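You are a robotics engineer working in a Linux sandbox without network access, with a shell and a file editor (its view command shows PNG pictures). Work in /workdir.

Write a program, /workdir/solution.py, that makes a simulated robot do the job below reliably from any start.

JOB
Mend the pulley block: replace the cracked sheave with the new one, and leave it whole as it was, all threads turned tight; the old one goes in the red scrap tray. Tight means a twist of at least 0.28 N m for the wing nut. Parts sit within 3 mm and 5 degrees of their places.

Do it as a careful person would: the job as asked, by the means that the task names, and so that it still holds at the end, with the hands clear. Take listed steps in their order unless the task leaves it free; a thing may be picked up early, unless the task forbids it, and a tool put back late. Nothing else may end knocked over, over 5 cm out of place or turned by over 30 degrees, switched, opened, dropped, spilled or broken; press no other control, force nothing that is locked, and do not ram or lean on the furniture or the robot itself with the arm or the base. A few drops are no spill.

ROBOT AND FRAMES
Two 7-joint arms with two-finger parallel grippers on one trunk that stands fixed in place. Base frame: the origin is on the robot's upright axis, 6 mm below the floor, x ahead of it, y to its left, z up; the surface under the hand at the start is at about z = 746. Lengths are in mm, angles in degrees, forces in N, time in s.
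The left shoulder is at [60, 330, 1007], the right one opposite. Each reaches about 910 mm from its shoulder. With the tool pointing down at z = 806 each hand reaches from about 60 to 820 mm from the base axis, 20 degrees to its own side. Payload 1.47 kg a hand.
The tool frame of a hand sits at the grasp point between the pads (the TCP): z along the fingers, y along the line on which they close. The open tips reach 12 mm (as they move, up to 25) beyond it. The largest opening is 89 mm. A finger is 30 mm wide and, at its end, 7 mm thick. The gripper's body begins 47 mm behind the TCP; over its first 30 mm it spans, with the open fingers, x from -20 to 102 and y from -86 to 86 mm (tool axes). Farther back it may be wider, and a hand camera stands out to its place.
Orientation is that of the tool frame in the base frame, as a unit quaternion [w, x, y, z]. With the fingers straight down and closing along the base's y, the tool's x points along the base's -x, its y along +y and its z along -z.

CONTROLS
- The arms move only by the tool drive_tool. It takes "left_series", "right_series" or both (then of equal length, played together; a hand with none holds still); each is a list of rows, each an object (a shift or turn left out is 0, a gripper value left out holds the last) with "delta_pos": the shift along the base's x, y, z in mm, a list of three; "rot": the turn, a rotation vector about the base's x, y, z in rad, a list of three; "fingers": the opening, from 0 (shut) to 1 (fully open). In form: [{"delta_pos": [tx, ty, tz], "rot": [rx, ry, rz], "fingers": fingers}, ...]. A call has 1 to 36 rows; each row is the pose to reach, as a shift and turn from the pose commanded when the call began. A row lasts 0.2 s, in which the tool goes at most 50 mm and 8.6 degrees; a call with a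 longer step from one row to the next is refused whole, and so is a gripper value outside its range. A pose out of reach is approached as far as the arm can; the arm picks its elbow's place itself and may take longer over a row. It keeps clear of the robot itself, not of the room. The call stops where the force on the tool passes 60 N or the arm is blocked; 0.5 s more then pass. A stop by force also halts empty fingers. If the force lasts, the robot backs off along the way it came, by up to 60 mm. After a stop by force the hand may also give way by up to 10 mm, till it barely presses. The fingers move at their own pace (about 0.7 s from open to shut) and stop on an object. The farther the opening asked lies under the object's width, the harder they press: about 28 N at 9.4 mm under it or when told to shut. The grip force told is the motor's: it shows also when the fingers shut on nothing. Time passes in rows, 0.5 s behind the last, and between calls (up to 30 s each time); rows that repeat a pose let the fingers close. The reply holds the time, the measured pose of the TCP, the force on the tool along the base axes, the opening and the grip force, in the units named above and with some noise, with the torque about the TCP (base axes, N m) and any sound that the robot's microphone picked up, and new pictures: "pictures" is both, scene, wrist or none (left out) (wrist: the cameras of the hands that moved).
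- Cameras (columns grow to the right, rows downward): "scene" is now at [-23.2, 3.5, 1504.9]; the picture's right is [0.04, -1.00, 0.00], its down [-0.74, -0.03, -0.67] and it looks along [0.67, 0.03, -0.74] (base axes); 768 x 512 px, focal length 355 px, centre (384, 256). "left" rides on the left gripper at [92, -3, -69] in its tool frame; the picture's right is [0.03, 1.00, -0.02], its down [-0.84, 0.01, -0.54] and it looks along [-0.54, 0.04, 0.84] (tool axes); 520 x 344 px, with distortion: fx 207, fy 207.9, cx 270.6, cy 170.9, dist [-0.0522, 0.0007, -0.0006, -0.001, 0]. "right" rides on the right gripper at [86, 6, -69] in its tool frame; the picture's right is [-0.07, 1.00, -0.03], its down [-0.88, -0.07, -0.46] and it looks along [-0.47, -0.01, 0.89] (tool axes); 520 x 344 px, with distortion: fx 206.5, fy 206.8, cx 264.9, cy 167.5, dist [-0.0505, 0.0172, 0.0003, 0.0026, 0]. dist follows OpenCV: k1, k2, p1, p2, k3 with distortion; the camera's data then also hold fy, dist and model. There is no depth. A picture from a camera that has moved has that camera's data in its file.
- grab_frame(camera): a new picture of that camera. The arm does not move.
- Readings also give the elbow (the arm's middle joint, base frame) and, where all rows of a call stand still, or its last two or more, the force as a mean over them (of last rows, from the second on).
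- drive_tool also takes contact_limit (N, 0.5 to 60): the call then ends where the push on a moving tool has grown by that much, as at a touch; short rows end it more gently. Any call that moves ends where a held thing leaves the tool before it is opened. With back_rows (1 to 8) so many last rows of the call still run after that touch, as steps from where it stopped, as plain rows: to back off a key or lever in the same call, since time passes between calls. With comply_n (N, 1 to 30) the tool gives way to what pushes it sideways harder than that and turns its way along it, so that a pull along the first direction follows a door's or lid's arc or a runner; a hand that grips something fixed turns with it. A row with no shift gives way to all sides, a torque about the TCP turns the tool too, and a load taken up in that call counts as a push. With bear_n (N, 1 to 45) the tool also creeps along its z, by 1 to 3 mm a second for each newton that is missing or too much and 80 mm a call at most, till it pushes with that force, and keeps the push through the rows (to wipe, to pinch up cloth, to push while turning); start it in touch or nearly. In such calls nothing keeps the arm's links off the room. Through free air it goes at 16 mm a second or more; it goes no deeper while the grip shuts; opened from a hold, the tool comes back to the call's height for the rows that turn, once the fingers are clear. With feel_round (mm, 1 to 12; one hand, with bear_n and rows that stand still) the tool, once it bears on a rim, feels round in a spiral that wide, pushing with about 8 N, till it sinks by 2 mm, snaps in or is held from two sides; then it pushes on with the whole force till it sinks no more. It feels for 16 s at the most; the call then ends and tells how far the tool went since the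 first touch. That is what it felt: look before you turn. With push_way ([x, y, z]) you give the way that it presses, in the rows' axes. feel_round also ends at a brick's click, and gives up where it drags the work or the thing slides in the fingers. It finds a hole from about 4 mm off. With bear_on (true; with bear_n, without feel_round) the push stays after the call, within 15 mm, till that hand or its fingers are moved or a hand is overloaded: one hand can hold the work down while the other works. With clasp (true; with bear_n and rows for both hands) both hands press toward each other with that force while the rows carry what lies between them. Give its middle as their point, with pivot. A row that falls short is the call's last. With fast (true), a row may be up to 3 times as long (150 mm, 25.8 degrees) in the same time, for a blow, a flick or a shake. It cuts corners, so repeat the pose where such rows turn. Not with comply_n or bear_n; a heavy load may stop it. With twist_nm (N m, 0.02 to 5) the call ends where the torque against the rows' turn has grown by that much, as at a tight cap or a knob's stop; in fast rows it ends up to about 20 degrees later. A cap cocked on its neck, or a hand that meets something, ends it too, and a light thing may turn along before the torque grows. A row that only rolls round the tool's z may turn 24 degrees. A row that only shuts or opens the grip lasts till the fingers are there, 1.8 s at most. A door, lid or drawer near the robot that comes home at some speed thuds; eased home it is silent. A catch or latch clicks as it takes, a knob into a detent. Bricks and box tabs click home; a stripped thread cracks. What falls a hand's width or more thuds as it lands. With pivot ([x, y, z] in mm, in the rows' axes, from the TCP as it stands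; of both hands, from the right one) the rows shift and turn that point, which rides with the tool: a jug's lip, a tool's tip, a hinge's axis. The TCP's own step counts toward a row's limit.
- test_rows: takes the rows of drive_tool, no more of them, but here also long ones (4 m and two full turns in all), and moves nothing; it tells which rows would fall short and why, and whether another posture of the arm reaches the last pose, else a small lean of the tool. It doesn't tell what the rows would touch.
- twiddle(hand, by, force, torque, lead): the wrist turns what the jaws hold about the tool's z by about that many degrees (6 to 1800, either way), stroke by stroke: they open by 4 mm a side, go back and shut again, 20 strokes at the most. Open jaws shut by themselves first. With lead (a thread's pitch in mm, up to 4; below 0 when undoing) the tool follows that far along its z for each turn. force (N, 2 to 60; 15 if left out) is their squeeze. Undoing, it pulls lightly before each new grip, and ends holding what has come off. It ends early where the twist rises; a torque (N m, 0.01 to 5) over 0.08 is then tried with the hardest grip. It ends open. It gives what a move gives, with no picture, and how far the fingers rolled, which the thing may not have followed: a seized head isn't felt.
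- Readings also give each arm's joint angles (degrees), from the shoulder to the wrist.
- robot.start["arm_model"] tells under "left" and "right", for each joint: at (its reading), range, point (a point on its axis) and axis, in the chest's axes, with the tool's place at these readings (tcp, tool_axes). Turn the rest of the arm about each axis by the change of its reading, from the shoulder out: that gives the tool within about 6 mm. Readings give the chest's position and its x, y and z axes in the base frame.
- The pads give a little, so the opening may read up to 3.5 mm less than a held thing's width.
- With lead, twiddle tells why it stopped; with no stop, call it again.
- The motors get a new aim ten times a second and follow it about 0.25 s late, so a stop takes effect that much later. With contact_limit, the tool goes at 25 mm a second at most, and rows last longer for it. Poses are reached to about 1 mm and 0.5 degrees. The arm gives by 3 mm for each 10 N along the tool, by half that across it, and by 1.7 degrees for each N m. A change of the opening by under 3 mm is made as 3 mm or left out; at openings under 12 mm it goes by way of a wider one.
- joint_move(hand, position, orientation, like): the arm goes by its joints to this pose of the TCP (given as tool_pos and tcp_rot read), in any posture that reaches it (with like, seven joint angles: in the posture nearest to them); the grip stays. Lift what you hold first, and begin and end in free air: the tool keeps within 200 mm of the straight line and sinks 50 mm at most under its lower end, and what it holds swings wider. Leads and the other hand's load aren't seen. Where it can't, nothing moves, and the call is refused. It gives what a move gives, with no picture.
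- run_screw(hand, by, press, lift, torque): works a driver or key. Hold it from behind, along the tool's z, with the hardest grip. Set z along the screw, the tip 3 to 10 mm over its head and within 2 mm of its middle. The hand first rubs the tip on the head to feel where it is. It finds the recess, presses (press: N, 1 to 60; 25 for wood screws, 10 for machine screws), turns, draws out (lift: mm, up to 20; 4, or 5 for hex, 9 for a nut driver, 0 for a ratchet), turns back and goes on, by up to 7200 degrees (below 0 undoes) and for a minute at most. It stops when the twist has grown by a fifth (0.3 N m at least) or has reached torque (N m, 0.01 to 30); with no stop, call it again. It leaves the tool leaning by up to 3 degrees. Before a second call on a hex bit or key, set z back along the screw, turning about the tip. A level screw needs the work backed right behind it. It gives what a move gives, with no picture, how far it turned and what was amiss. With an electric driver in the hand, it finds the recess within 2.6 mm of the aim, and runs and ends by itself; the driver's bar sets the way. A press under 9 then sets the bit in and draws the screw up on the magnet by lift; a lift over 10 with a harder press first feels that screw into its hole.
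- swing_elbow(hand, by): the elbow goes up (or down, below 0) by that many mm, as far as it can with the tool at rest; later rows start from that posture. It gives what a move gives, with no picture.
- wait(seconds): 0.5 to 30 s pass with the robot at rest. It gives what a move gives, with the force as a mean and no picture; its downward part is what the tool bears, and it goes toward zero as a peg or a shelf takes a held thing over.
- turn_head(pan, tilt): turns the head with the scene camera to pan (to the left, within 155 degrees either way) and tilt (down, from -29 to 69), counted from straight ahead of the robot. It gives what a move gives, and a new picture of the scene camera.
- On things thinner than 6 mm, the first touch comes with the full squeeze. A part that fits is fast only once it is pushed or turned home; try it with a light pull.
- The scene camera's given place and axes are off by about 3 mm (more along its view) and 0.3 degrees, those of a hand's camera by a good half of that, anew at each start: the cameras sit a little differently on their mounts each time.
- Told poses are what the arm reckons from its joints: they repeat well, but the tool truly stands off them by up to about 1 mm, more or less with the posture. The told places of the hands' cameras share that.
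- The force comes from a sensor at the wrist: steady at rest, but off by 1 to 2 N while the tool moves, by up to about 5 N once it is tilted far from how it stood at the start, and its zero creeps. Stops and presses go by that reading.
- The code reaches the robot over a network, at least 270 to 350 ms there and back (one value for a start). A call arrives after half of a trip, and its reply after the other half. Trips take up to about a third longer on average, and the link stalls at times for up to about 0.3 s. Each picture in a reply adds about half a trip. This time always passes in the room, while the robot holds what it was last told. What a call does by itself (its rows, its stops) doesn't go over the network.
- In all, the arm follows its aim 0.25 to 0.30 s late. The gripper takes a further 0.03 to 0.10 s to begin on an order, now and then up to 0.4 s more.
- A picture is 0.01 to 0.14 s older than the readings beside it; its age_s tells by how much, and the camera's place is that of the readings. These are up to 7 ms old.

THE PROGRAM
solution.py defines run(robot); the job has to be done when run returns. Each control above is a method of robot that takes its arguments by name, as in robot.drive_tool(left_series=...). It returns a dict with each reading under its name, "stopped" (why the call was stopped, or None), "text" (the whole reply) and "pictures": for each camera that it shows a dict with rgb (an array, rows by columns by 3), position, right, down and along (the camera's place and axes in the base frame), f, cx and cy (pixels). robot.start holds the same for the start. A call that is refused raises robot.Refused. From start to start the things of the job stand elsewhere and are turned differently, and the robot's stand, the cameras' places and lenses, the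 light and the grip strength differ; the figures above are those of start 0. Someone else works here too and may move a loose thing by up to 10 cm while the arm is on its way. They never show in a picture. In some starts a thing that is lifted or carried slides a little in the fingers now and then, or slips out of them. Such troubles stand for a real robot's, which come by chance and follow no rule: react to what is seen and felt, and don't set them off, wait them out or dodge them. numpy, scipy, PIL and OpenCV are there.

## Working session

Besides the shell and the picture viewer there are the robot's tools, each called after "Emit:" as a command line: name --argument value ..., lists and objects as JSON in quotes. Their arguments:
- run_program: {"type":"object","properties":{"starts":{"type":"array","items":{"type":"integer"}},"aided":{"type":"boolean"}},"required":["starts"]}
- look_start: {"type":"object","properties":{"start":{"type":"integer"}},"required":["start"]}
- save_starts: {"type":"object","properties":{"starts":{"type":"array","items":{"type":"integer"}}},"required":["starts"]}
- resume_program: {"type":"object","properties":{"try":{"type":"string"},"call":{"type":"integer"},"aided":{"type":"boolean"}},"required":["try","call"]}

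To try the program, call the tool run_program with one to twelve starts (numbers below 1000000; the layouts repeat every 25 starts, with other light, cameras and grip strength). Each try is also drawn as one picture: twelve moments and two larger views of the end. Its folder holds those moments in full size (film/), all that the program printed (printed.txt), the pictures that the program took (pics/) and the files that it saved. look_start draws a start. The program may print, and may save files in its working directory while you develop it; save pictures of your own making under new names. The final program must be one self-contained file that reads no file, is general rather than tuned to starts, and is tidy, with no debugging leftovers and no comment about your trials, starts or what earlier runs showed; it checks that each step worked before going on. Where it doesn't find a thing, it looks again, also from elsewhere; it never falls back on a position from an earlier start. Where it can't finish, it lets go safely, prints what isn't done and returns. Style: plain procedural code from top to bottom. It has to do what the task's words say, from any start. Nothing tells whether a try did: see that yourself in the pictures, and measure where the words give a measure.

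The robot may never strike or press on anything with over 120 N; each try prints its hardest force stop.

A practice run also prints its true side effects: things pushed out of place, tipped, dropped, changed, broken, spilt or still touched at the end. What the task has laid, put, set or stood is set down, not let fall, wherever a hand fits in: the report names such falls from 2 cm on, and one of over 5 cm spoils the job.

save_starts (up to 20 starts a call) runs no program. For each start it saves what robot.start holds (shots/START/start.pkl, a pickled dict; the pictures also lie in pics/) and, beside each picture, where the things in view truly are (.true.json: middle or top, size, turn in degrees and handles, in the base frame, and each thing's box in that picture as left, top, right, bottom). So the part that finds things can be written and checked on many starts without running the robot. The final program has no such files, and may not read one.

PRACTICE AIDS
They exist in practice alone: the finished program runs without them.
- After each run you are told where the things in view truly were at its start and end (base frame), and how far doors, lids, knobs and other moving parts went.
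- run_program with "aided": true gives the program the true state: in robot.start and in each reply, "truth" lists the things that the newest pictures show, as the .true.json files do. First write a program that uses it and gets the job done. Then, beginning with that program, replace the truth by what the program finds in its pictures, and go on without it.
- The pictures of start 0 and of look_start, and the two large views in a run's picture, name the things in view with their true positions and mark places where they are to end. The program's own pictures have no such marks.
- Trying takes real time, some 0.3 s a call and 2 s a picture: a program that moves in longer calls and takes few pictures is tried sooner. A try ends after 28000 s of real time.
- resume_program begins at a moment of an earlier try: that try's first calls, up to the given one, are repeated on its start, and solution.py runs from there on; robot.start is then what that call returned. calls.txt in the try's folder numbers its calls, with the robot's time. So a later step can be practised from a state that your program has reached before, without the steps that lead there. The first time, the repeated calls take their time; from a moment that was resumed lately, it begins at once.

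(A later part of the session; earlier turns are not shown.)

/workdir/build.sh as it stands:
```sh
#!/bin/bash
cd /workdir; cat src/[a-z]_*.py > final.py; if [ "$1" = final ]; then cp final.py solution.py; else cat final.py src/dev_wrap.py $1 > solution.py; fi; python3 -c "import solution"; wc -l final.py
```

```bash
cd /workdir && cat src/e_arms.py src/f_find.py
```

```text
# ---------------------------------------------------------------- arms

def measured_pose(hand):
    w, x, y, z = readings[hand + '_tcp_rot']
    axes = Rotation.from_quat([x, y, z, w]).as_matrix() @ FINGERS_DOWN
    return pose_of(readings[hand + '_tool_pos'], axes, SIDE[hand] * (readings[hand + '_joint angles'][6] + 160))


def spare_reach(hand, pose):
    """How much farther the arm could stretch at this pose."""
    axis = axes_of(pose)[:, 2]
    wrist = pose[:3] + 247 * axis - SHOULDER[hand]
    along = wrist @ axis
    return 648.8 - math.hypot(np.linalg.norm(wrist - along * axis) - 76, along)


def nearer_hand(point):
    return max(SIDE, key=lambda hand: spare_reach(hand, make_pose(point[:3])))


def reaching(hand, pose, rise=0):
    """The pose, leaned about the finger pads as much as the arm needs to reach it and to rise from it."""
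    pads = shifted(pose, -18 * UP)
    outward = pose[:2] - SHOULDER[hand][:2]
    hinge = np.array([0, 0, 0, 0, outward[1], -outward[0]]) / np.linalg.norm(outward)
    angle = 0.0
    while angle < 45 and (spare := spare_reach(hand, raised(pose, rise))) < 3:
        angle += min(3.5 - spare, 25) / 5
        pose = shifted(pads + angle * hinge, 18 * UP)
    return pose


def middle_yaw(hand, point):
    """The yaw at the middle of the wrist's range over this point; it turns about 135 degrees either way."""
    x, y = point[:2] - SHOULDER[hand][:2]
    return math.degrees(math.atan2(y, x)) + 158 * SIDE[hand]


def line(start, end, gap, step=45, roll=22.5):
    """Waypoints (pose and opening) from one pose to another, each within a row's limits of the last."""
    change = end - start
    degrees = roll if np.abs(np.delete(change, 3)).max() < 2 else 7.5
    count = max(1, math.ceil(max(np.linalg.norm(change[:3]) / step, np.linalg.norm(change[3:]) / degrees) - 1e-6))
    return [(start + change * (i + 1) / count, gap) for i in range(count)]


def play(robot, hand, way, **options):
    """Drive a hand through waypoints. Tells whether a stop asked for in the options ended it; any other is a setback."""
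    for first in range(0, len(way), 36):
        chunk, back = way[first:first + 36], axes_of(aims[hand]).T
        rows = [{'delta_pos': (pose[:3] - aims[hand][:3]).tolist(), 'fingers': min(1.0, gap / OPEN),
                 'rot': Rotation.from_matrix(axes_of(pose) @ back).as_rotvec().tolist()} for pose, gap in chunk]
        reply = robot.drive_tool(**{hand + '_series': rows}, **options)
        readings.update(reply)
        aims[hand], gaps[hand] = chunk[-1]
        stop, short = reply['stopped'] or '', 'out of reach' in reply['text']
        if stop or short:
            aims[hand] = measured_pose(hand)
        if hand in held and ('left the tool' in stop or reply[hand + '_finger_gap'] < 0.5 * held[hand]['width']):
            release(hand, 'lost')
            raise Setback('it slipped out of the fingers')
        if 'left the tool' in stop and not options:
            return play(robot, hand, line(aims[hand], *way[-1]))
        if short and 'bear_n' not in options and np.abs(aims[hand] - chunk[-1][0]).max() > 3:
            raise Setback(f'the {hand} arm fell short')
        if stop and not options:
            raise Setback(f'the {hand} arm was stopped: {stop}')
        if stop:
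            return True
    return False


def move(robot, hand, pose, gap=None, step=45, **options):
    return play(robot, hand, line(aims[hand], pose, gaps[hand] if gap is None else gap, step), **options)


def set_gap(robot, hand, gap):
    move(robot, hand, aims[hand], gap)


def lower(robot, hand, z, limit=6, step=3):
    """Go straight down to this height, or to a touch; tells whether there was one."""
    return move(robot, hand, raised(aims[hand], z - aims[hand][2]), step=step, contact_limit=limit)


def feel_round(robot, hand, push, radius):
    """Rub the held part round on what it rests on, until its hole finds the pin."""
    play(robot, hand, [(aims[hand], 0)] * 3, bear_n=push, feel_round=radius)
    aims[hand] = measured_pose(hand)


def weigh(robot, hand, rise=0):
    """The downward pull on the hand after it has risen this far."""
    top = raised(aims[hand], rise)
    play(robot, hand, line(aims[hand], top, gaps[hand], 8) + [(top, gaps[hand])] * 3)
    return -readings[hand + '_force'][2]


def hand_points(hand, gap):
    if hand in held:
        return np.vstack([gripper_points(max(gap, held[hand]['width'])), held[hand]['points']])
    return gripper_points(gap)


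def travel(robot, hand, goal, gap=None):
    """Go to a pose: straight up, across just high enough to clear what is on the map, and straight down."""
    gap = gaps[hand] if gap is None else gap
    start = aims[hand]
    route = [start] + [pose for pose, _ in line(start, goal, gap, 20, 8)]
    points, heights = hand_points(hand, gap), cv2.dilate(height_map(), disc(16))
    needed = np.array([pose[2] + 6 - headroom(heights, points, reaching(hand, pose)) for pose in route])
    needed = np.maximum(needed, min(start[2], goal[2]))
    needed[[0, -1]] = np.maximum(needed[[0, -1]], [start[2], goal[2]])
    needed = np.minimum(np.maximum.accumulate(needed), np.maximum.accumulate(needed[::-1])[::-1])
    order = np.arange(len(route))
    levels = np.max(needed - 25 * np.abs(order[:, None] - order), 1)
    way, last = [], start
    for i, pose in enumerate([raised(pose, z - pose[2]) for pose, z in zip(route, levels)] + [goal]):
        pose = reaching(hand, pose)
        if np.abs(pose - last).max() > 0.05 or i == len(route):
            way, last = way + line(last, pose, gap if i else gaps[hand]), pose
    play(robot, hand, way)


def wound_up(hand, limit):
    """Whether the shoulder's two upright joints have turned against each other, toward their ends."""
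    return np.abs(np.subtract(readings[hand + '_joint angles'], HOME_JOINTS)[[0, 2]]).min() > limit


def go_home(robot, hand):
    """Take a hand to its own side, out of the other arm's way and the scene camera's view, and unwind its shoulder."""
    home = make_pose([570, 540 * SIDE[hand], 1020], 90 * SIDE[hand])
    if np.abs(aims[hand] - home).max() > 5:
        (travel if 'others' in room else move)(robot, hand, home, OPEN)
    if wound_up(hand, 45):
        x, y, z, w = Rotation.from_matrix(axes_of(home) @ FINGERS_DOWN).as_quat().tolist()
        readings.update(robot.joint_move(hand=hand, position=home[:3].tolist(), orientation=[w, x, y, z], like=HOME_JOINTS))
        aims[hand] = measured_pose(hand)


def hold(hand, name, tare):
    """Note that the hand has taken this part; tare is the downward pull that it felt without it."""
    part, grasp = parts[name], aims[hand]
    held[hand] = {'name': name, 'tare': tare, 'width': readings[hand + '_finger_gap'],
                  'grasp': pose_of(within(grasp[:3], part['pose']), axes_of(part['pose']).T @ axes_of(grasp)),
                  'points': within(placed(points_on(part['rest']['shape']), part['pose']), grasp),
                  'foot': within(part['pose'][:3], grasp)}
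    part['where'] = 'hand'


def release(hand, where):
    """Note that the hand's part has left it here."""
    load = held.pop(hand)
    x, y, z = placed(load['foot'], aims[hand])
    z = z if where in ('block', 'tray') else room['block'][2]
    parts[load['name']].update(where=where, pose=make_pose([x, y, z], aims[hand][3] - load['grasp'][3]))


def look(robot, camera):
    view = make_view(robot.grab_frame(camera=camera)['pictures'][camera], mounts.get(camera, np.zeros(6)))
    if camera in SIDE:
        view['hiders'] = [(gripper_shape(readings[camera + '_finger_gap']), measured_pose(camera))]
    if camera in held:
        view['hiders'].append(([body(held[camera]['points'])], measured_pose(camera)))
    return dict(view, camera=camera)


# ---------------------------------------------------------------- finding things

def best_fit(view, shape, guesses, spread):
    """Of some scored guesses, the fitted pose that agrees best with the view, and its merit from 0 to 1."""
    fits = [(fit([view], shape, guess, spread), score) for guess, score in guesses]
    return max([(pose, match * score) for (pose, _, match), score in fits], key=lambda f: f[1], default=(None, 0.0))


def find_block(robot):
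    """The block's rough pose, with the hook at its negative end, and the scene view that shows it."""
    for pan, tilt in ((0, 50), (20, 45), (-20, 45), (0, 60)):
        view = dict(make_view(robot.turn_head(pan=pan, tilt=tilt)['pictures']['scene']), camera='scene')
        guesses = search(view, WHOLE_BLOCK, make_pose([*MAP_CENTRE, 742]), 450, np.arange(-180, 0, 6))
        pose, merit = best_fit(view, WHOLE_BLOCK, guesses, [8, 8, 0, 6, 0, 0])
        if merit > 0.17:
            view['hiders'] = [(WHOLE_BLOCK, pose)]
            hook = [sum(score for _, score in search(view, HOOK, pose, 12, [pose[3] + end], count=1)) for end in (0, 180)]
            return pose + [0, 0, 0, 180 * np.argmax(hook), 0, 0], dict(view, hiders=[])
    raise Setback('the pulley block was not found')


def sight_block(view, rough):
    """The block's pose in one close view; its height is only known roughly."""
    guesses = [guess for height in (-12, -6, 0, 6, 12)
               for guess in search(view, WHOLE_BLOCK, raised(rough, height), 45, rough[3] + np.arange(-8, 9, 2), count=1)]
    return best_fit(view, WHOLE_BLOCK, guesses, [5, 5, 5, 3, 0, 0])


def measure_block(robot, hand):
    """Measure the block and the hand camera's mount together: three views round the block, and a touch on its top."""
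    rough = room['block']
    corner = max(([15 * end, 19 * side, LEVELS['nut']] for end in ENDS for side in ENDS),
                 key=lambda point: spare_reach(hand, make_pose(placed(point, rough))))
    over = placed(corner, rough) + 95 * UP
    views = []
    for roll in (-90, 0, 90):
        move(robot, hand, reaching(hand, make_pose(over, middle_yaw(hand, over) + roll * SIDE[hand])), OPEN)
        views.append(look(robot, hand))
    sightings = [pose for pose, merit in (sight_block(view, rough) for view in views) if merit > 0.3] or [rough]
    starts = sightings + [np.mean(sightings, 0)]
    pose, mount, match = max((fit(views, WHOLE_BLOCK, start, [5, 5, 5, 3, 0, 0], MOUNT_SPREAD,
                                  (6, 5, 4, 4, 3, 3, 2, 2, 1.5, 1, 1, 1)) for start in starts), key=lambda f: f[2])
    if match < 0.4:
        raise Setback('the pulley block could not be measured')
    top = placed(corner, pose)
    probe = reaching(hand, make_pose(top + finger_reach(0) * UP, nearest_yaw(pose[3], middle_yaw(hand, top))), 20)
    move(robot, hand, reaching(hand, raised(probe, 60)), 0)
    move(robot, hand, raised(probe, 14))
    touched = lower(robot, hand, probe[2] - 12, limit=3, step=1)
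    error = placed(corners_of(gripper_shape(0)), measured_pose(hand))[:, 2].min() - top[2]
    move(robot, hand, reaching(hand, raised(probe, 60)))
    if not touched or error > 10:
        raise Setback('the top of the block was not felt where it was seen')
    mount[:3] += np.mean([view['axes'] @ UP for view in views], 0) * error
    blocks[hand], mounts[hand] = raised(pose, error), mount


def seat_pose(name, camera=None):
    return shifted(blocks.get(camera, room['block']), parts[name]['seat'])


def block_hand(name):
    """The hand that works at this part's seat."""
    return max(blocks, key=lambda hand: spare_reach(hand, make_pose(seat_pose(name)[:3])))


def tone(view, points):
    """How bright and warm the colour is at these points."""
    return float(np.median(sample(view['warmth'] + np.log(view['rgb'][..., 0] + 1), project(view, points)[None])))


def sheave_tone(view, pose):
    """Tone of a sheave's face; the cracked one is dark grey, and sound ones are brass."""
    return tone(view, placed([(x, y, 16) for radius in (14, 20) for x, y in circle(radius)], pose))


def spot_on_block(views, name):
    """The part's pose at some height on its stud or on the axle, and how well the views agree."""
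    part, seat = parts[name], seat_pose(name, views[0]['camera'])
    if part['kind'] == 'nut':
        guesses = [seat + [0, 0, height, yaw, 0, 0] for height in (0, 4, 8) for yaw in range(-90, 90, 15)]
        spread = [0.5, 0.5, 2, 10, 0, 0]
    else:
        guesses, spread = [raised(seat, height) for height in range(0, 100 - part['seat'][2], 4)], [1, 1, 1, 0, 0, 0]
    fits = [fit(views, RESTS[part['kind']][0]['shape'], guess, spread, widths=(2, 1.5, 1, 1))[::2] for guess in guesses]
    return max(fits, key=lambda f: f[1])


def is_twin(name, pose):
    """Whether another part of the same kind is known to lie at this pose."""
    return any(other != name and part['kind'] == parts[name]['kind'] and part['where'] not in ('hand', 'lost')
               and np.linalg.norm((part['pose'] - pose)[:3]) < 14 for other, part in parts.items())


def spot(view, name, near, radius):
    """Look for a part in its seat or flat on the table, and note where and how it lies. Tells whether it was seen."""
    part = parts[name]
    view = dict(view, hiders=view['hiders'] + things(name))
    table = blocks.get(view['camera'], room['block'])[2]
    if part['where'] == 'block':
        part['pose'], match = spot_on_block([view], name)
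        return match > 0.38
    found = []
    for way in RESTS[part['kind']]:
        yaws = np.arange(0, max(way['period'], 1), 10)
        for guess, score in search(view, way['shape'], make_pose([*near[:2], table]), radius, yaws, way['contrast']):
            pose, _, match = fit([view], way['shape'], guess, way['spread'])
            if match > 0.38 and match * score > 0.2 and not is_twin(name, pose):
                found.append((match * score - np.linalg.norm(pose[:2] - near[:2]) / 2000, way, pose))
    if found:
        _, way, pose = max(found, key=lambda f: f[0])
        part.update(where='table', rest=way, pose=pose)
    return bool(found)


def spot_fallen(views, name, near, radius):
    """Look for a part that may lie askew or on other things, in several views. Tells whether it was seen."""
    part, hand, heights = parts[name], views[0]['camera'], height_map(name)
    centre = np.append(near[:2], blocks.get(hand, room['block'])[2])
    views = [dict(view, hiders=view['hiders'] + things(name)) for view in views]
    views = [dict(view, **clues(view, centre)) for view in views]
    upright = RESTS[part['kind']][0]
    guesses = [(way, guess) for way in RESTS[part['kind']] for guess in likely_falls(views, way, centre, radius, heights)]
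    if part['seat'] is not None:
        guesses.append((upright, spot_on_block(views, name)[0]))
    found = []
    for way, guess in guesses:
        pose, _, match = fit(views, way['shape'], guess, [3, 3, 3, 6, 6, 6], MOUNT_SPREAD * (0.2 if hand in mounts else 1))
        merit = match * agreement(views, way['shape'], pose[None, :3], axes_of(pose)[None], 3)[0]
        if match > 0.4 and merit > 0.12 and lean_of(pose) < 58 and not is_twin(name, pose):
            found.append((merit * (1 - lean_of(pose) / 500), way, pose))
    if not found:
        return False
    _, way, pose = max(found, key=lambda f: f[0])
    rise = placed(corners_of(way['shape']), pose)[:, 2].max() - corners_of(way['shape'])[:, 2].max() - centre[2]
    if part['seat'] is not None and way is upright and np.all(np.abs(pose - seat_pose(name, hand))[[0, 1, 4, 5]] < [3, 3, 9, 9]):
        where = 'block'
    elif part['kind'] == 'sheave' and in_tray(pose) and rise < 9:
        where = 'tray'
    else:
        where = 'table' if rise < 2.5 or name == 'tray' else 'askew'
    part.update(where=where, rest=way, pose=pose)
    return True


def in_tray(pose):
    return bool(np.all(np.abs(within(pose[:3], parts['tray']['pose'])[:2]) < [36, 26]))


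def look_round(robot, name, point, radius):
    """Look for a part from three sides of a point on the table."""
    hand = max(SIDE, key=lambda hand: min(spare_reach(hand, make_pose([*point[:2], 800])), 0) + 20 * (hand in mounts)
               - np.linalg.norm(aims[hand][:2] - point[:2]) / 100)
    go_home(robot, OTHER[hand])
    middle, views = middle_yaw(hand, point), []
    for roll in np.array([-110, 0, 110]) * (1 if aims[hand][3] < middle else -1):
        travel(robot, hand, make_pose([*point[:2], room['block'][2] + 165], middle + roll), OPEN)
        views.append(look(robot, hand))
    return spot_fallen(views, name, point, radius) or any(spot(view, name, point, 2 * radius) for view in views)


def hunt(robot, name):
    """Find a lost part: round its last place, then with the scene camera, then all round the block."""
    part = parts[name]
    if look_round(robot, name, part['pose'], 110):
        return
    for hand in SIDE:
        go_home(robot, hand)
    last, places = part['pose'], list(placed([(0, -130, 0), (-120, 0, 0), (120, 0, 0), (0, 50, 0)], room['block']))
    if spot(look(robot, 'scene'), name, MAP_CENTRE, 560):
        places.insert(0, part['pose'])
        part.update(where='lost', pose=last)
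    if not any(look_round(robot, name, point, 130) for point in places):
        raise Setback('it was not found')


def survey(robot):
    """Find and measure the block, find the tray and the new sheave, and map the table."""
    for hand in SIDE:
        go_home(robot, hand)
    room['block'], scene = find_block(robot)
    needed = {nearer_hand(placed([end * STUD_X, 0, 0], room['block'])) for end in ENDS}
    for hand in sorted(needed, key=lambda hand: spare_reach(hand, room['block'])):
        go_home(robot, OTHER[hand])
        mounts.pop(hand, None)
        measure_block(robot, hand)
        room['block'] = blocks[hand]
    seats = {'hook-end nut': ('nut', [-STUD_X, 0, LEVELS['nut']]), 'tail-end nut': ('nut', [STUD_X, 0, LEVELS['nut']])}
    seats.update({name: (name if name in RESTS else 'sheave', [0, 0, z]) for name, z in LEVELS.items() if name != 'nut'})
    for name, (kind, seat) in seats.items():
        parts[name] = {'kind': kind, 'seat': seat, 'where': 'block', 'rest': RESTS[kind][0], 'pose': shifted(room['block'], seat), 'failed': []}
    for name, kind in (('tray', 'tray'), ('new sheave', 'sheave')):
        parts[name] = {'kind': kind, 'seat': None, 'where': 'lost', 'rest': RESTS[kind][0], 'pose': room['block'], 'failed': []}
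        spot(scene, name, MAP_CENTRE, 560)
    map_table(scene)
    for name in ('tray', 'new sheave'):
        if parts[name]['where'] == 'lost':
            hunt(robot, name)
```

```bash
cd /workdir && cat src/g_handle.py
```

```text
# ---------------------------------------------------------------- picking up and setting down

def seat_grasp(hand, name):
    """Hand pose for holding a part in its seat, leaned if need be so that it can go straight up from there."""
    seat, way = seat_pose(name, hand), RESTS[parts[name]['kind']][0]
    yaw = nearest_yaw(seat[3], middle_yaw(hand, seat) - 30 * SIDE[hand])
    pose = make_pose(seat[:3] + (way['tips'] + finger_reach(way['width'])) * UP, yaw)
    return reaching(hand, pose, ABOVE_STUDS - parts[name]['seat'][2])


def is_square(way, grasp):
    """Whether a grasp, given in the part's frame, holds it just as it must be held over its seat."""
    crooked = abs(nearest_yaw(grasp[3], 0)) if way['period'] else 0
    return (way['righting'] is None and lean_of(grasp) < 1.5 and crooked < 3
            and np.linalg.norm(grasp[:3] - (way['tips'] + finger_reach(way['width'])) * UP) < 2.5)


def rights(way, grasp):
    """Whether a fallen part can be stood up from this grasp."""
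    return (way['righting'] is not None and abs(nearest_yaw(grasp[3], 0, way['period'])) < 25
            and lean_of(pose_of(UP, turn(*way['righting']) @ axes_of(grasp))) < 60)


def grasp_options(hand, part):
    """Poses of the point between the finger tips from which a part might be taken, each with a cost for being awkward."""
    at, way = part['pose'], part['rest']
    middle, usual_tip = middle_yaw(hand, at), -25 if way['righting'] and way['righting'][1] else 0
    for spin in range(0, 360, 90 if way['period'] else 10):
        for along in (0, -32, 32) if 'cheek' in part['kind'] else (0,):
            for follow in (0, 0.5, 1) if lean_of(at) > 4 else (0,):
                for tip in (0, -12, 12, -25, 25, -40, 40):
                    frame = make_pose(placed([along, 0, way['tips'] + 5], at), at[3] + spin, follow * at[4:])
                    pose = pose_of(placed(-5 * UP, frame), axes_of(frame) @ turn(y=tip), middle)
                    across = axes_of(at).T @ axes_of(pose)[:, 1]
                    skew = math.hypot(across[0] * bool(way['period']), across[2])
                    if abs(pose[3] - middle) < 125 and lean_of(pose) < 50:
                        cost = 150 * skew + 2 * abs(tip - usual_tip) + abs(along) + abs(pose[3] - 90 * SIDE[hand]) / 4
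                        yield shifted(pose, [-0.3 * tip, 0, 0]), cost


def plan_grasp(hand, name):
    """The best hand pose for taking a part, and the opening with which to go there."""
    part = parts[name]
    at, way = part['pose'], part['rest']
    if part['where'] == 'block':
        height = at[2] - seat_pose(name, hand)[2]
        return raised(seat_grasp(hand, name), height * (height > 2.5)), way['width'] + 18
    maps, outline, plans = widened_maps(name), placed(points_on(way['shape']), at), []
    for tips, cost in grasp_options(hand, part):
        points = within(outline, tips)
        width = 2 * np.abs(points[(np.abs(points[:, 0]) < 16) & (points[:, 2] > 0), 1]).max(initial=0)
        if width > 70:
            continue
        nominal = shifted(tips, finger_reach(width) * UP)
        leaned = reaching(hand, nominal, 60)
        for slack, sink in ((22, 0), (10, 0), (10, 6)) if part['where'] != 'table' else ((22, 0), (12, 0)):
            gap = round(width + slack)
            fingers = gripper_points(gap) - (finger_reach(width) - finger_reach(gap)) * UP
            pose = raised(leaned, max(-sink, 1.2 - headroom(maps[0], fingers, leaned)))
            points = within(outline, pose) + finger_reach(width) * UP
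            bite = min(points[(np.abs(points[:, 0]) < 15) & (side * points[:, 1] > 0.4 * width), 2].max(initial=-9) for side in ENDS)
            grasp = pose_of(within(pose[:3], at), axes_of(at).T @ axes_of(pose))
            tried = sum(np.abs(pose - other).max() < 15 for other in part['failed'])
            plans.append((cost + crowding(maps, fingers, pose) + 40 * max(0, 6 - bite) + 3 * lean_of(leaned - nominal) + 150 * tried
                          - 3 * slack - 120 * (is_square(way, grasp) or rights(way, grasp)), pose, gap))
    return min(plans, key=lambda plan: plan[0])[1:]


def locate(robot, name, wanted):
    """Bring a hand over a part, the wanted one if it reaches, and see exactly how the part lies."""
    part = parts[name]
    for _ in range(4):
        fallen = part['where'] in ('lost', 'askew')
        if fallen:
            hunt(robot, name)
        before = dict(part)
        if part['where'] == 'block':
            hand = block_hand(name)
        else:
            hand = wanted if spare_reach(wanted, make_pose(part['pose'][:3] + 100 * UP)) > 5 else nearer_hand(part['pose'])
        go_home(robot, OTHER[hand])
        if part['where'] in ('askew', 'tray'):
            return hand
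        rise = max(room['block'][2] + ABOVE_STUDS - part['pose'][2], 35) if part['where'] == 'block' else 50
        grasp = plan_grasp(hand, name)[0]
        travel(robot, hand, make_pose([*part['pose'][:2], grasp[2] + rise], grasp[3]), OPEN)
        if not spot(look(robot, hand), name, part['pose'], 130):
            part.update(before, where='askew' if fallen and before['where'] == 'table' else 'lost')
        if part['where'] == 'askew' or (part['where'] == before['where'] and part['rest'] is before['rest']
                                        and np.linalg.norm(part['pose'][:2] - before['pose'][:2]) < 12):
            return hand
    raise Setback('it could not be seen clearly')


def lift(robot, hand, rise):
    """Raise the held part; if something else comes up with it, put both back."""
    start, tare = aims[hand], held[hand]['tare']
    if weigh(robot, hand, 8) - tare > 2.6 or weigh(robot, hand, max(rise - 8, 4)) - tare > 2.6:
        lower(robot, hand, start[2], limit=10)
        release(hand, 'lost')
        raise Setback('it is caught on something')


def pick_up(robot, hand, name):
    """Take a part that has just been seen, and lift it clear."""
    part = parts[name]
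    grasp, gap = plan_grasp(hand, name)
    rise = room['block'][2] + ABOVE_STUDS - part['pose'][2] if part['where'] == 'block' else ABOVE_PARTS
    part['failed'].append(grasp)
    travel(robot, hand, shifted(grasp, max(rise, 50) * UP), gap)
    tare = -readings[hand + '_force'][2]
    if move(robot, hand, grasp, step=5, contact_limit=6):
        if aims[hand][2] > grasp[2] + 3.5:
            raise Setback('the fingers met something on the way down')
        move(robot, hand, raised(aims[hand], 1))
    set_gap(robot, hand, 0)
    if not 2.5 < readings[hand + '_finger_gap'] < gap - 4:
        raise Setback('the fingers did not close on it')
    hold(hand, name, tare)
    lift(robot, hand, rise)
    part['failed'].clear()


def level_pose(hand, point, yaw, righting=(0, 0, 0)):
    """Hand pose with this yaw that rests the held part level on a point, or turned from that by righting."""
    load = held[hand]
    axes = turn(*righting) @ axes_of(load['grasp'])
    pose = pose_of(np.zeros(3), turn(z=yaw - pose_of(point, axes)[3]) @ axes, yaw)
    points = placed(load['points'], pose)
    pose[:3] = point - np.append((points.min(0) + points.max(0))[:2] / 2, placed(hand_points(hand, 0), pose)[:, 2].min())
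    return pose


def free_spot(hand, wanted, righting):
    """Hand pose for setting the held part down on bare table, near the block and where the wanted hand reaches it.
    A hand that has to lean does so sideways, where the wrist moves most freely."""
    load, table = held[hand], room['block'][2]
    upright = parts[load['name']]['rest']['righting'] is None
    heights = height_map()
    taken = ((heights > table + 1) | (room['bare'] == 0)).astype(np.uint8)
    clearance = cv2.distanceTransform(1 - taken, cv2.DIST_L2, 5) * MAP_CELL
    heights, points = cv2.dilate(heights, disc(22)), hand_points(hand, OPEN)
    heights[heights < table + 1] = 0
    sideways, forward = np.abs(level_pose(hand, UP, 0, righting)[4:])
    options = []
    for point in level_grid([520, 0, table], 26, 20).reshape(-1, 3):
        if point[0] < 380 or read_map(clearance, point) < 45 or spare_reach(wanted, make_pose(point + 100 * UP)) < 20:
            continue
        middle = middle_yaw(hand, point)
        if upright and max(sideways, forward) < 20:
            yaw = np.clip(aims[hand][3], middle - 110, middle + 110)
        else:
            yaw = middle + SIDE[hand] * (22 if sideways > max(forward, 25) else -80)
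        pose = level_pose(hand, point, yaw, righting)
        if not 15 < spare_reach(hand, raised(pose, 60)) < 320 or headroom(heights, points, pose) < 0:
            continue
        outline = placed(load['points'], pose)[:, :2]
        route = np.linspace(0, room['block'][:2] - point[:2], 16)
        length, covered = np.linalg.norm(route[-1]), read_map(taken, outline + route[:, None]).max(1).mean()
        margin = read_map(clearance, outline).min()
        options.append((length * (1 + 2 * covered) + 15 * max(0, (60 if upright else 110) - margin), pose))
    if not options:
        raise Setback('there is no free place on the table')
    return min(options, key=lambda option: option[0])[1]


def set_down(robot, hand, pose, where):
    """Lower the held part from above this pose until it rests, and let it go."""
    if not lower(robot, hand, pose[2] - 14, limit=5):
        raise Setback('it met no surface')
    if aims[hand][2] > pose[2] + 10 + 10 * held[hand].get('misses', 0):
        held[hand]['misses'] = held[hand].get('misses', 0) + 1
        paint(room['bare'], [map_cells(placed(held[hand]['points'], pose))], 0)
        raise Setback('it came down on something else')
    gap = max(held[hand]['width'] + 12, 50 * (lean_of(pose) > 35))
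    release(hand, where)
    set_gap(robot, hand, gap)
    move(robot, hand, reaching(hand, shifted(aims[hand], 45 * UP)), step=15)


def park(robot, hand, wanted):
    """Set the held part down on the table; one that had fallen over is stood up, or turned so that it can be next time."""
    part = parts[held[hand]['name']]
    righted = rights(part['rest'], held[hand]['grasp'])
    pose = free_spot(hand, wanted, part['rest']['righting'] if righted else (0, 0, 0))
    travel(robot, hand, raised(pose, ABOVE_PARTS))
    set_down(robot, hand, pose, 'table')
    if righted:
        part['rest'] = RESTS[part['kind']][0]


def tray_pose(hand):
    """Hand pose that rests the held sheave in the middle of the tray, with room to open the fingers."""
    floor, maps, options = parts['tray']['pose'][:3] + 3.5 * UP, widened_maps(), []
    for yaw in middle_yaw(hand, floor) + np.arange(-120, 121, 10):
        pose = reaching(hand, level_pose(hand, floor, yaw), 60)
        pose = raised(pose, floor[2] + 0.5 - placed(hand_points(hand, 0), pose)[:, 2].min())
        cost = abs(yaw - aims[hand][3]) / 20 + 100 * abs(axes_of(pose)[2, 1])
        options.append((cost + crowding(maps, hand_points(hand, held[hand]['width'] + 12), pose), pose))
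    return min(options, key=lambda option: option[0])[1]


def lay_in_tray(robot, hand, name):
    tray = parts['tray']
    for _ in range(4):
        before = tray['pose']
        travel(robot, hand, raised(tray_pose(hand), 70))
        if not (spot(look(robot, hand), 'tray', before, 150) or spot(look(robot, 'scene'), 'tray', before, 150)):
            tray['where'] = 'lost'
            break
        if np.linalg.norm(tray['pose'][:2] - before[:2]) < 20:
            pose = tray_pose(hand)
            travel(robot, hand, raised(pose, 40))
            set_down(robot, hand, pose, 'tray')
            return
    raise Setback('the tray is not where it was')


def check_tray(robot, hand, name):
    """Make sure that the sheave which the hand has just let go lies inside the tray."""
    move(robot, hand, reaching(hand, raised(aims[hand], 25)), OPEN)
    view = look(robot, hand)
    laid_at = parts[name]['pose']
    guesses = [(make_pose([x, y, room['block'][2] + 3.5]), 1) for x, y in circle(6, *laid_at[:2], 6) + [laid_at[:2]]]
    pose, match = best_fit(view, SHEAVE, guesses, [4, 4, 1, 0, 0, 0])
    spot(view, 'tray', parts['tray']['pose'], 150)
    parts[name].update(where='tray' if match > 0.4 and in_tray(pose) else 'lost', pose=pose)


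def slide_on(robot, hand, name):
    """Lower the held sheave or cheek over the axle into its seat."""
    pose = seat_grasp(hand, name)
    top = raised(pose, ABOVE_STUDS - parts[name]['seat'][2])
    travel(robot, hand, top)
    lower(robot, hand, pose[2] - 4)
    if aims[hand][2] > pose[2] + 2.5:
        feel_round(robot, hand, 10, 5)
        lower(robot, hand, pose[2] - 4, limit=8)
    if aims[hand][2] > pose[2] + 5:
        move(robot, hand, raised(aims[hand], top[2] + 5 - aims[hand][2]), step=8)
        raise Setback('it did not go down over the axle')
    gap = held[hand]['width'] + 14
    release(hand, 'block')
    set_gap(robot, hand, gap)
    move(robot, hand, top, step=20)
```

```bash
cd /workdir && cat src/h_nuts.py src/i_job.py src/dev_wrap.py src/dev_drop.py
```

```text
# ---------------------------------------------------------------- wing nuts

def nut_pose(hand, name, height, yaw):
    """Hand pose for turning a nut that stands this high above the top cheek."""
    pose = raised(seat_grasp(hand, name), height)
    pose[3] = yaw
    return pose


def straddle_nut(robot, hand, name, first_yaw):
    """Put the open fingers round the wings of a nut on its stud, at a yaw within half a turn after first_yaw."""
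    height = float(np.clip(parts[name]['pose'][2] - seat_pose(name, hand)[2], 0, 8))
    pose = nut_pose(hand, name, height, first_yaw + (parts[name]['pose'][3] - first_yaw) % 180)
    travel(robot, hand, raised(pose, 25), NUT_FREE)
    move(robot, hand, raised(pose, 12))
    if lower(robot, hand, pose[2]):
        raise Setback('the fingers met something on the way down')
    return height


def regrip(robot, hand, pose, gap):
    """Let go of the wings, roll back to this pose, and close on them again."""
    play(robot, hand, [(aims[hand], gaps[hand]), (aims[hand], NUT_FREE)] + line(aims[hand], pose, NUT_FREE) + [(pose, gap)])


def on_thread(robot, hand, tare):
    """Pull lightly on the gripped nut; if the thread holds it, go back and tell so."""
    start = aims[hand]
    if weigh(robot, hand, 4) - tare > 2.2 or weigh(robot, hand, 4) - tare > 2:
        move(robot, hand, start, step=4)
        return True
    return False


def unscrew(robot, hand, name):
    """Undo a nut by half turns, and lift it off its stud."""
    middle = middle_yaw(hand, seat_pose(name))
    height = straddle_nut(robot, hand, name, middle - 110)
    tare = weigh(robot, hand)
    set_gap(robot, hand, NUT_SLOT)
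    for _ in range(22):
        height = min(height + PITCH * (middle + 90 - aims[hand][3]) / 360, 9)
        move(robot, hand, nut_pose(hand, name, height, middle + 90))
        if gaps[hand] == 0:
            if readings[hand + '_finger_gap'] < 2:
                raise Setback('the fingers did not close on it')
            if not on_thread(robot, hand, tare):
                parts[name]['pose'] = make_pose(seat_pose(name, hand)[:3] + (height + 8) * UP, aims[hand][3])
                hold(hand, name, tare)
                return
        regrip(robot, hand, nut_pose(hand, name, height, middle - 90), 0 if height > 7.3 else NUT_SLOT)
    raise Setback('it did not come off its stud')


def start_nut(robot, hand, name):
    """Set the held nut on its stud and turn it until the thread holds it."""
    middle = middle_yaw(hand, seat_pose(name))
    pose = nut_pose(hand, name, 7.5, middle + 90)
    pose[:2] += (seat_pose(name, hand)[:3] - placed(held[hand]['foot'], pose))[:2]
    travel(robot, hand, raised(pose, 14))
    tare = weigh(robot, hand)
    for _ in range(3):
        move(robot, hand, raised(pose, 11))
        lower(robot, hand, pose[2] - 3, limit=5, step=1)
        if aims[hand][2] > pose[2] + 3:
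            feel_round(robot, hand, 6, 3)
        move(robot, hand, nut_pose(hand, name, 6, aims[hand][3]))
        move(robot, hand, nut_pose(hand, name, 5.5, middle - 90))
        if on_thread(robot, hand, tare):
            release(hand, 'block')
            return
        move(robot, hand, raised(aims[hand], 5))
    raise Setback('its thread did not take')


def tighten(robot, hand, name, height):
    """Run the nut between the fingers down by half turns, and ease it up to the full twist."""
    middle = middle_yaw(hand, seat_pose(name))
    for _ in range(20):
        yaw = aims[hand][3] + 180 * (aims[hand][3] < middle - 70)
        regrip(robot, hand, nut_pose(hand, name, height, yaw), NUT_FREE)
        tare = readings[hand + '_torque'][2]
        set_gap(robot, hand, NUT_SLOT)
        height = max(height - PITCH * (yaw - middle + 90) / 360, 0)
        for _ in range(30):
            twist, yaw = readings[hand + '_torque'][2] - tare, aims[hand][3]
            if twist >= TIGHT:
                set_gap(robot, hand, NUT_FREE)
                parts[name]['twist'] = twist
                return
            if twist > 0.12 and yaw > middle - 120:
                pose = nut_pose(hand, name, height, yaw - np.clip((TIGHT + 0.03 - twist) / 0.025, 2, 8))
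                play(robot, hand, [(pose, NUT_SLOT)] * 3)
            elif yaw > middle - 88:
                end = nut_pose(hand, name, height, middle - 90)
                play(robot, hand, line(aims[hand], end, NUT_SLOT, roll=7), twist_nm=0.15)
            else:
                break
    raise Setback('it did not come tight')


# ---------------------------------------------------------------- the job

def free_hands(robot):
    """Set down what is held, open the fingers and draw them up."""
    for hand in SIDE:
        if hand in held:
            if headroom(widened_maps()[1], held[hand]['points'], aims[hand]) < 4:
                lift(robot, hand, room['block'][2] + ABOVE_STUDS - placed(held[hand]['foot'], aims[hand])[2])
            park(robot, hand, hand)
        elif 'block' in room and aims[hand][2] < room['block'][2] + 150:
            set_gap(robot, hand, min(OPEN, max(NUT_FREE, readings[hand + '_finger_gap'] + 12)))
            move(robot, hand, reaching(hand, raised(aims[hand], room['block'][2] + 160 - aims[hand][2])), step=15)
    return True


def persist(robot, what, step, *arguments, tries=14):
    """Repeat a step until it reports that its goal is reached, freeing the hands after each setback."""
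    tangled = False
    for _ in range(tries):
        try:
            if tangled:
                free_hands(robot)
            tangled = False
            if step(robot, *arguments):
                return
        except (Setback, robot.Refused) as trouble:
            print(f'{what}: {trouble}')
            tangled = True
    raise Setback(f'gave up on: {what}')


def advance(robot, name, goal):
    """Look at a part and take it one step toward the table, the tray or the block. Tells whether it is there."""
    part = parts[name]
    for hand in SIDE:
        if wound_up(hand, 100):
            go_home(robot, hand)
    if goal == 'tray' and parts['tray']['where'] == 'lost':
        hunt(robot, 'tray')
    wanted = nearer_hand(parts['tray']['pose']) if goal == 'tray' else block_hand(name)
    hand = locate(robot, name, wanted)
    on_stud = part['kind'] == 'nut' and part['where'] == 'block'
    height = part['pose'][2] - seat_pose(name, hand)[2]
    if part['where'] == goal and (goal != 'block' or height < 2.5 and ('twist' in part or not on_stud)):
        return True
    part.pop('twist', None)
    if on_stud and goal == 'block' and height < 5 and not part.pop('jammed', False):
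        part['jammed'] = True
        tighten(robot, hand, name, straddle_nut(robot, hand, name, middle_yaw(hand, part['pose']) - 70))
        return False
    (unscrew if on_stud else pick_up)(robot, hand, name)
    load, way = held[hand], part['rest']
    if hand == wanted and goal == 'tray' and way['righting'] is None and lean_of(load['grasp']) < 15:
        lay_in_tray(robot, hand, name)
        check_tray(robot, hand, name)
    elif hand != wanted or goal != 'block' or not is_square(way, load['grasp']) or abs(load['width'] - way['width']) > 3:
        park(robot, hand, wanted)
    elif part['kind'] == 'nut':
        start_nut(robot, hand, name)
        tighten(robot, hand, name, 7)
    else:
        slide_on(robot, hand, name)
    return False


def bring(robot, name, goal):
    persist(robot, f'{name} to the {goal}', advance, name, goal)


def inspect(robot, name):
    """See whether the uncovered sheave is the cracked one, by its colour beside that of the wooden spacers."""
    view = look(robot, locate(robot, name, block_hand(name)))
    wood = [(end * x, y, 18) for end in ENDS for x in (44, 50, 64) for y in (-16, -10, 10, 16)]
    pose = parts[name]['pose']
    parts[name]['cracked'] = sheave_tone(view, pose) < tone(view, placed(wood, pose)) - 0.7
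    return True


def mend(robot):
    persist(robot, 'finding the things', lambda robot: survey(robot) or True, tries=3)
    taken_off = []
    for name in ('hook-end nut', 'tail-end nut', 'top cheek', 'upper sheave', 'middle cheek', 'lower sheave'):
        if name == 'upper sheave':
            persist(robot, 'looking at the upper sheave', inspect, name, tries=3)
        if name == 'lower sheave' or parts[name].get('cracked'):
            bring(robot, name, 'tray')
            parts['new sheave']['seat'], parts[name]['seat'] = parts[name]['seat'], None
            break
        bring(robot, name, 'table')
        taken_off.append(name)
    for name in ['new sheave'] + taken_off[::-1]:
        bring(robot, name, 'block')


def run(robot):
    for record in (readings, held, mounts, blocks, room, parts):
        record.clear()
    readings.update(robot.start)
    for hand in SIDE:
        aims[hand], gaps[hand] = measured_pose(hand), OPEN
    try:
        mend(robot)
        twists = ' and '.join(f"{part['twist']:.2f}" for part in parts.values() if 'twist' in part)
        print(f'The block is mended, its nuts are tight at {twists} N m, and the cracked sheave is in the scrap tray.')
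    except Setback as trouble:
        places = ', '.join(f"{name}: {part['where']}" for name, part in parts.items() if name != 'tray')
        print(f'The block is not mended; {trouble}. {places}')
    try:
        free_hands(robot)
        for hand in SIDE:
            go_home(robot, hand)
    except (Setback, robot.Refused) as trouble:
        print(f'The hands could not be drawn clear: {trouble}')


# ---- development wrapper
import builtins, pickle, traceback, time, sys
_N = {'pic': 0, 'call': 0, 'truth': None}
def _log(*a):
    with open('log.txt', 'a') as f: builtins.print(*a, file=f)
def print(*a):
    builtins.print(f"[{_N['call']}]", *a); _log('PRINT', *a)
def _f(v, k=1): return ' '.join(f'{x:.{k}f}' for x in v)
class _Robot:
    def __init__(s, r): s.r = r; s.start = r.start; s.Refused = r.Refused
    def __getattr__(s, n):
        def call(**k):
            r = getattr(s.r, n)(**k); _N['call'] += 1
            who = '<'.join(f.name for f in traceback.extract_stack()[-2:-6:-1] if f.name not in ('play', 'persist', 'bring', 'mend', 'advance'))
            if n == 'drive_tool':
                h = 'left' if 'left_series' in k else 'right'; readings.update(r)
                ex = [l[:150] for l in r['text'].split('\n') if not l.startswith(('left', 'right', 'chest', 'head', 'time')) or 'reach' in l]
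                ex = [e.split('; the commanded')[0].replace('the force on the tool changed by as much as was asked', 'TOUCH') for e in ex]
                _log(f"{_N['call']} {h[0]} {who} n{len(k[h + '_series'])} [{_f(measured_pose(h))}] g{r[h + '_finger_gap']}/{r[h + '_gripper_force']:.0f} F[{_f(r[h + '_force'])}] Tz{r[h + '_torque'][2]:.2f}", *ex, *([f"J[{_f(r[h + '_joint angles'][:3], 0)}]"] if 'travel' in who or 'home' in who else []))
            if n == 'joint_move': _log(_N['call'], 'JOINT', k['hand'], r[k['hand'] + '_joint angles'], r['stopped'], r['time'])
            for cam, pic in (r.get('pictures') or {}).items():
                _N['truth'] = r.get('truth')
                st = {n: dict(p, rest=[w is p['rest'] for w in RESTS[p['kind']]].index(True)) for n, p in parts.items()}
                pickle.dump({'pic': pic, 'cam': cam, 'S': {k: v for k, v in readings.items() if k not in ('pictures', 'truth')}, 'truth': r.get('truth'),
                             'state': dict(parts=st, held=held, mounts=mounts, blocks=blocks, aims=aims, gaps=gaps, room={'block': room.get('block')})}, open(f"p{_N['call']:03d}.pkl", 'wb'))
                _log(f"{_N['call']} PIC {cam} {who}")
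            return r
        return call
_spot = spot
def spot(view, name, near, radius):
    t = time.process_time(); ok = _spot(view, name, near, radius); p = parts[name]
    T = [x for x in _N['truth'] or [] if 'centre' in x and x['name'].split()[-1] == name.split()[-1]]
    x = min(T, key=lambda x: np.linalg.norm(np.array([*x['centre'][:2], x['foot_top_z'][0]]) - p['pose'][:3])) if T else None
    _log('   SPOT', name, ok, p['where'], [w is p['rest'] for w in RESTS[p['kind']]].index(True), f"[{_f(p['pose'])}]", f'{time.process_time() - t:.1f}s', x and (x['name'], x['centre'][:2], x['foot_top_z'][0], x['yaw'], x['tilt']))
    return ok
_sob = spot_on_block
def spot_on_block(views, name):
    r = _sob(views, name); _log('   SEAT', name, _f(r[0] - seat_pose(name, views[0]['camera'])), round(r[1], 2)); return r
_sf = spot_fallen
def spot_fallen(views, name, near, radius):
    t = time.process_time(); ok = _sf(views, name, near, radius); p = parts[name]
    T = [x for x in _N['truth'] or [] if 'centre' in x and x['name'].split()[-1] == name.split()[-1]]
    x = min(T, key=lambda x: np.linalg.norm(np.array([*x['centre'][:2], x['foot_top_z'][0]]) - p['pose'][:3])) if T else None
    _log('   FALLEN', name, ok, p['where'], [w is p['rest'] for w in RESTS[p['kind']]].index(True), f"[{_f(p['pose'])}]", f'{time.process_time() - t:.1f}s', x and (x['name'], x['centre'], x['yaw'], x['tilt']))
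    return ok
_mb = measure_block
def measure_block(robot, hand):
    _log('   ROUGH', _f(room['block'])); _mb(robot, hand); _log('   BLOCK', hand, _f(blocks[hand], 2), '|', _f(mounts[hand], 2))
_mt = map_table
def map_table(view):
    _mt(view); pickle.dump(room, open('room.pkl', 'wb'))
_bring = bring
def bring(robot, name, goal):
    _log('== BRING', name, goal); _bring(robot, name, goal)
_run = run
def run(robot):
    _run(_Robot(robot))


# ---- development: let parts go in mid-air to practise the recovery
_D = {'rng': None, 'todo': None}
_travel = travel
def travel(robot, hand, goal, gap=None):
    if hand in held and _D['todo']:
        ways = []; keep = globals()['play']; globals()['play'] = lambda r, h, way, **k: ways.append(way)
        _travel(robot, hand, goal, gap); globals()['play'] = keep
        way = [(aims[hand], 0)] + ways[0]; fine = []
        for i in range(len(way) - 1):
            for u in np.arange(1, 11) / 10:
                p = way[i][0] + u * (way[i + 1][0] - way[i][0]); q = within(placed(held[hand]['points'], p), room['block'])
                near = np.any((np.abs(q[:, 0]) < 112) & (np.abs(q[:, 1]) < 57))
                fine.append((i, p, np.linalg.norm((way[i + 1][0] - way[i][0])[:2]) * (1 if near else _FAR)))
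        w = np.array([f[2] for f in fine])
        if w.sum() > 100:
            i, p, _ = fine[_D['rng'].choice(len(fine), p=w / w.sum())]; _D['todo'] = False
            _log('DROP', held[hand]['name'], _f(within(placed(held[hand]['foot'], p), room['block'])))
            play(robot, hand, way[1:i + 1] + [(p, 0)]); g = held[hand]['width']; release(hand, 'lost'); set_gap(robot, hand, g + 10)
            raise Setback('DROP')
    _travel(robot, hand, goal, gap)
_bring2 = bring
def bring(robot, name, goal):
    if _D['rng'] is None: _D['rng'] = np.random.default_rng(int(abs(room['block'][0]) * 1e4) + _SEED)
    _D['todo'] = _D['rng'].random() < _P; _bring2(robot, name, goal)
_print = print
def print(*a):
    (_log if 'DROP' in a[0] else _print)(*a)
_P, _FAR, _SEED = 0.6, 0.1, 0
```

```bash
cd /workdir && ./build.sh && grep -c DROP solution.py; cat lg.sh drops.sh rs.py sub.py
```

```text
1344 final.py
0
#!/bin/bash
# lg.sh run from to
awk -v a=$2 -v b=$3 '{ if ($1 ~ /^[0-9]+$/) n=$1; if (n>=a && n<=b) print }' /workdir/runs/$1/log.txt | cut -c1-${4:-190}
#!/bin/bash
for d in /workdir/runs/$1_start*; do echo "-- ${d##*/}"; awk '{ if ($1 ~ /^[0-9]+$/) n=$1 } /^DROP/ {printf "%s DROP ", n; dd=1} /FALLEN/ {sub(/ *FALLEN /,""); sub(/\] [0-9.]+s.*, /,"] "); print (dd?"":n" ") $0; dd=0}' $d/log.txt | sed -E 's/\.[0-9]//g; s/ True//' | cut -c1-100; done
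exec(open('/workdir/dev.py').read())
import time
def restore(f):
    d=load(f); st=d['state']
    for k,v in (('held',held),('mounts',mounts),('blocks',blocks),('aims',aims),('gaps',gaps)): v.clear(); v.update(st[k])
    room.update(pickle.load(open(os.path.dirname(f)+'/room.pkl','rb'))); readings.update(d['S'])
    parts.clear()
    for n,p in st['parts'].items(): parts[n]=dict(p,rest=RESTS[p['kind']][p['rest']])
    v=make_view(d['pic'],mounts.get(d['cam'],np.zeros(6))); v['raw']=d['pic']['rgb']; v['camera']=d['cam']
    if d['cam']!='scene': v['hiders']=[(gripper_shape(d['S'][d['cam']+'_finger_gap']),d['hand'])]
    return d,v
import re
def cases(pattern):
    for f in sorted(glob.glob(f'/workdir/runs/{pattern}/log.txt')):
        pics=[]
        for l in open(f):
            if ' PIC ' in l: pics.append(int(l.split()[0]))
            m=re.match(r' +FALLEN (.*) (True|False) ',l)
            if m: yield os.path.dirname(f),pics[-3:],m[1],m[2]=='True'
def truth_of(L,name,near):
    T=[x for d,v in L for x in d['truth'] or [] if 'centre' in x and x['name']=={'upper sheave':'sheave','lower sheave':'cracked sheave'}.get(name,'wing nut' if 'nut' in name else name)]
    if 'nut' in name:
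        o=[p['pose'] for n,p in parts.items() if 'nut' in n and n!=name][0]; T=[x for x in T if np.linalg.norm(x['centre'][:2]-o[:2])>12] or T
    return min(T,key=lambda x:np.linalg.norm(x['centre'][:2]-near[:2])) if T else None
def grid(ims,n):
    ims=ims+[ims[0]*0]*(-len(ims)%n); return np.vstack([np.hstack(ims[i:i+n]) for i in range(0,len(ims),n)])
def sub(f,a,b):
    f='/workdir/src/'+f if '/' not in f else f
    s=open(f).read(); assert s.count(a)==1,(f,a,s.count(a)); open(f,'w').write(s.replace(a,b))
def between(f,a,b,new):
    f='/workdir/src/'+f; s=open(f).read(); i=s.index(a); j=s.index(b,i) if b else len(s); open(f,'w').write(s[:i]+new+s[j:])
```

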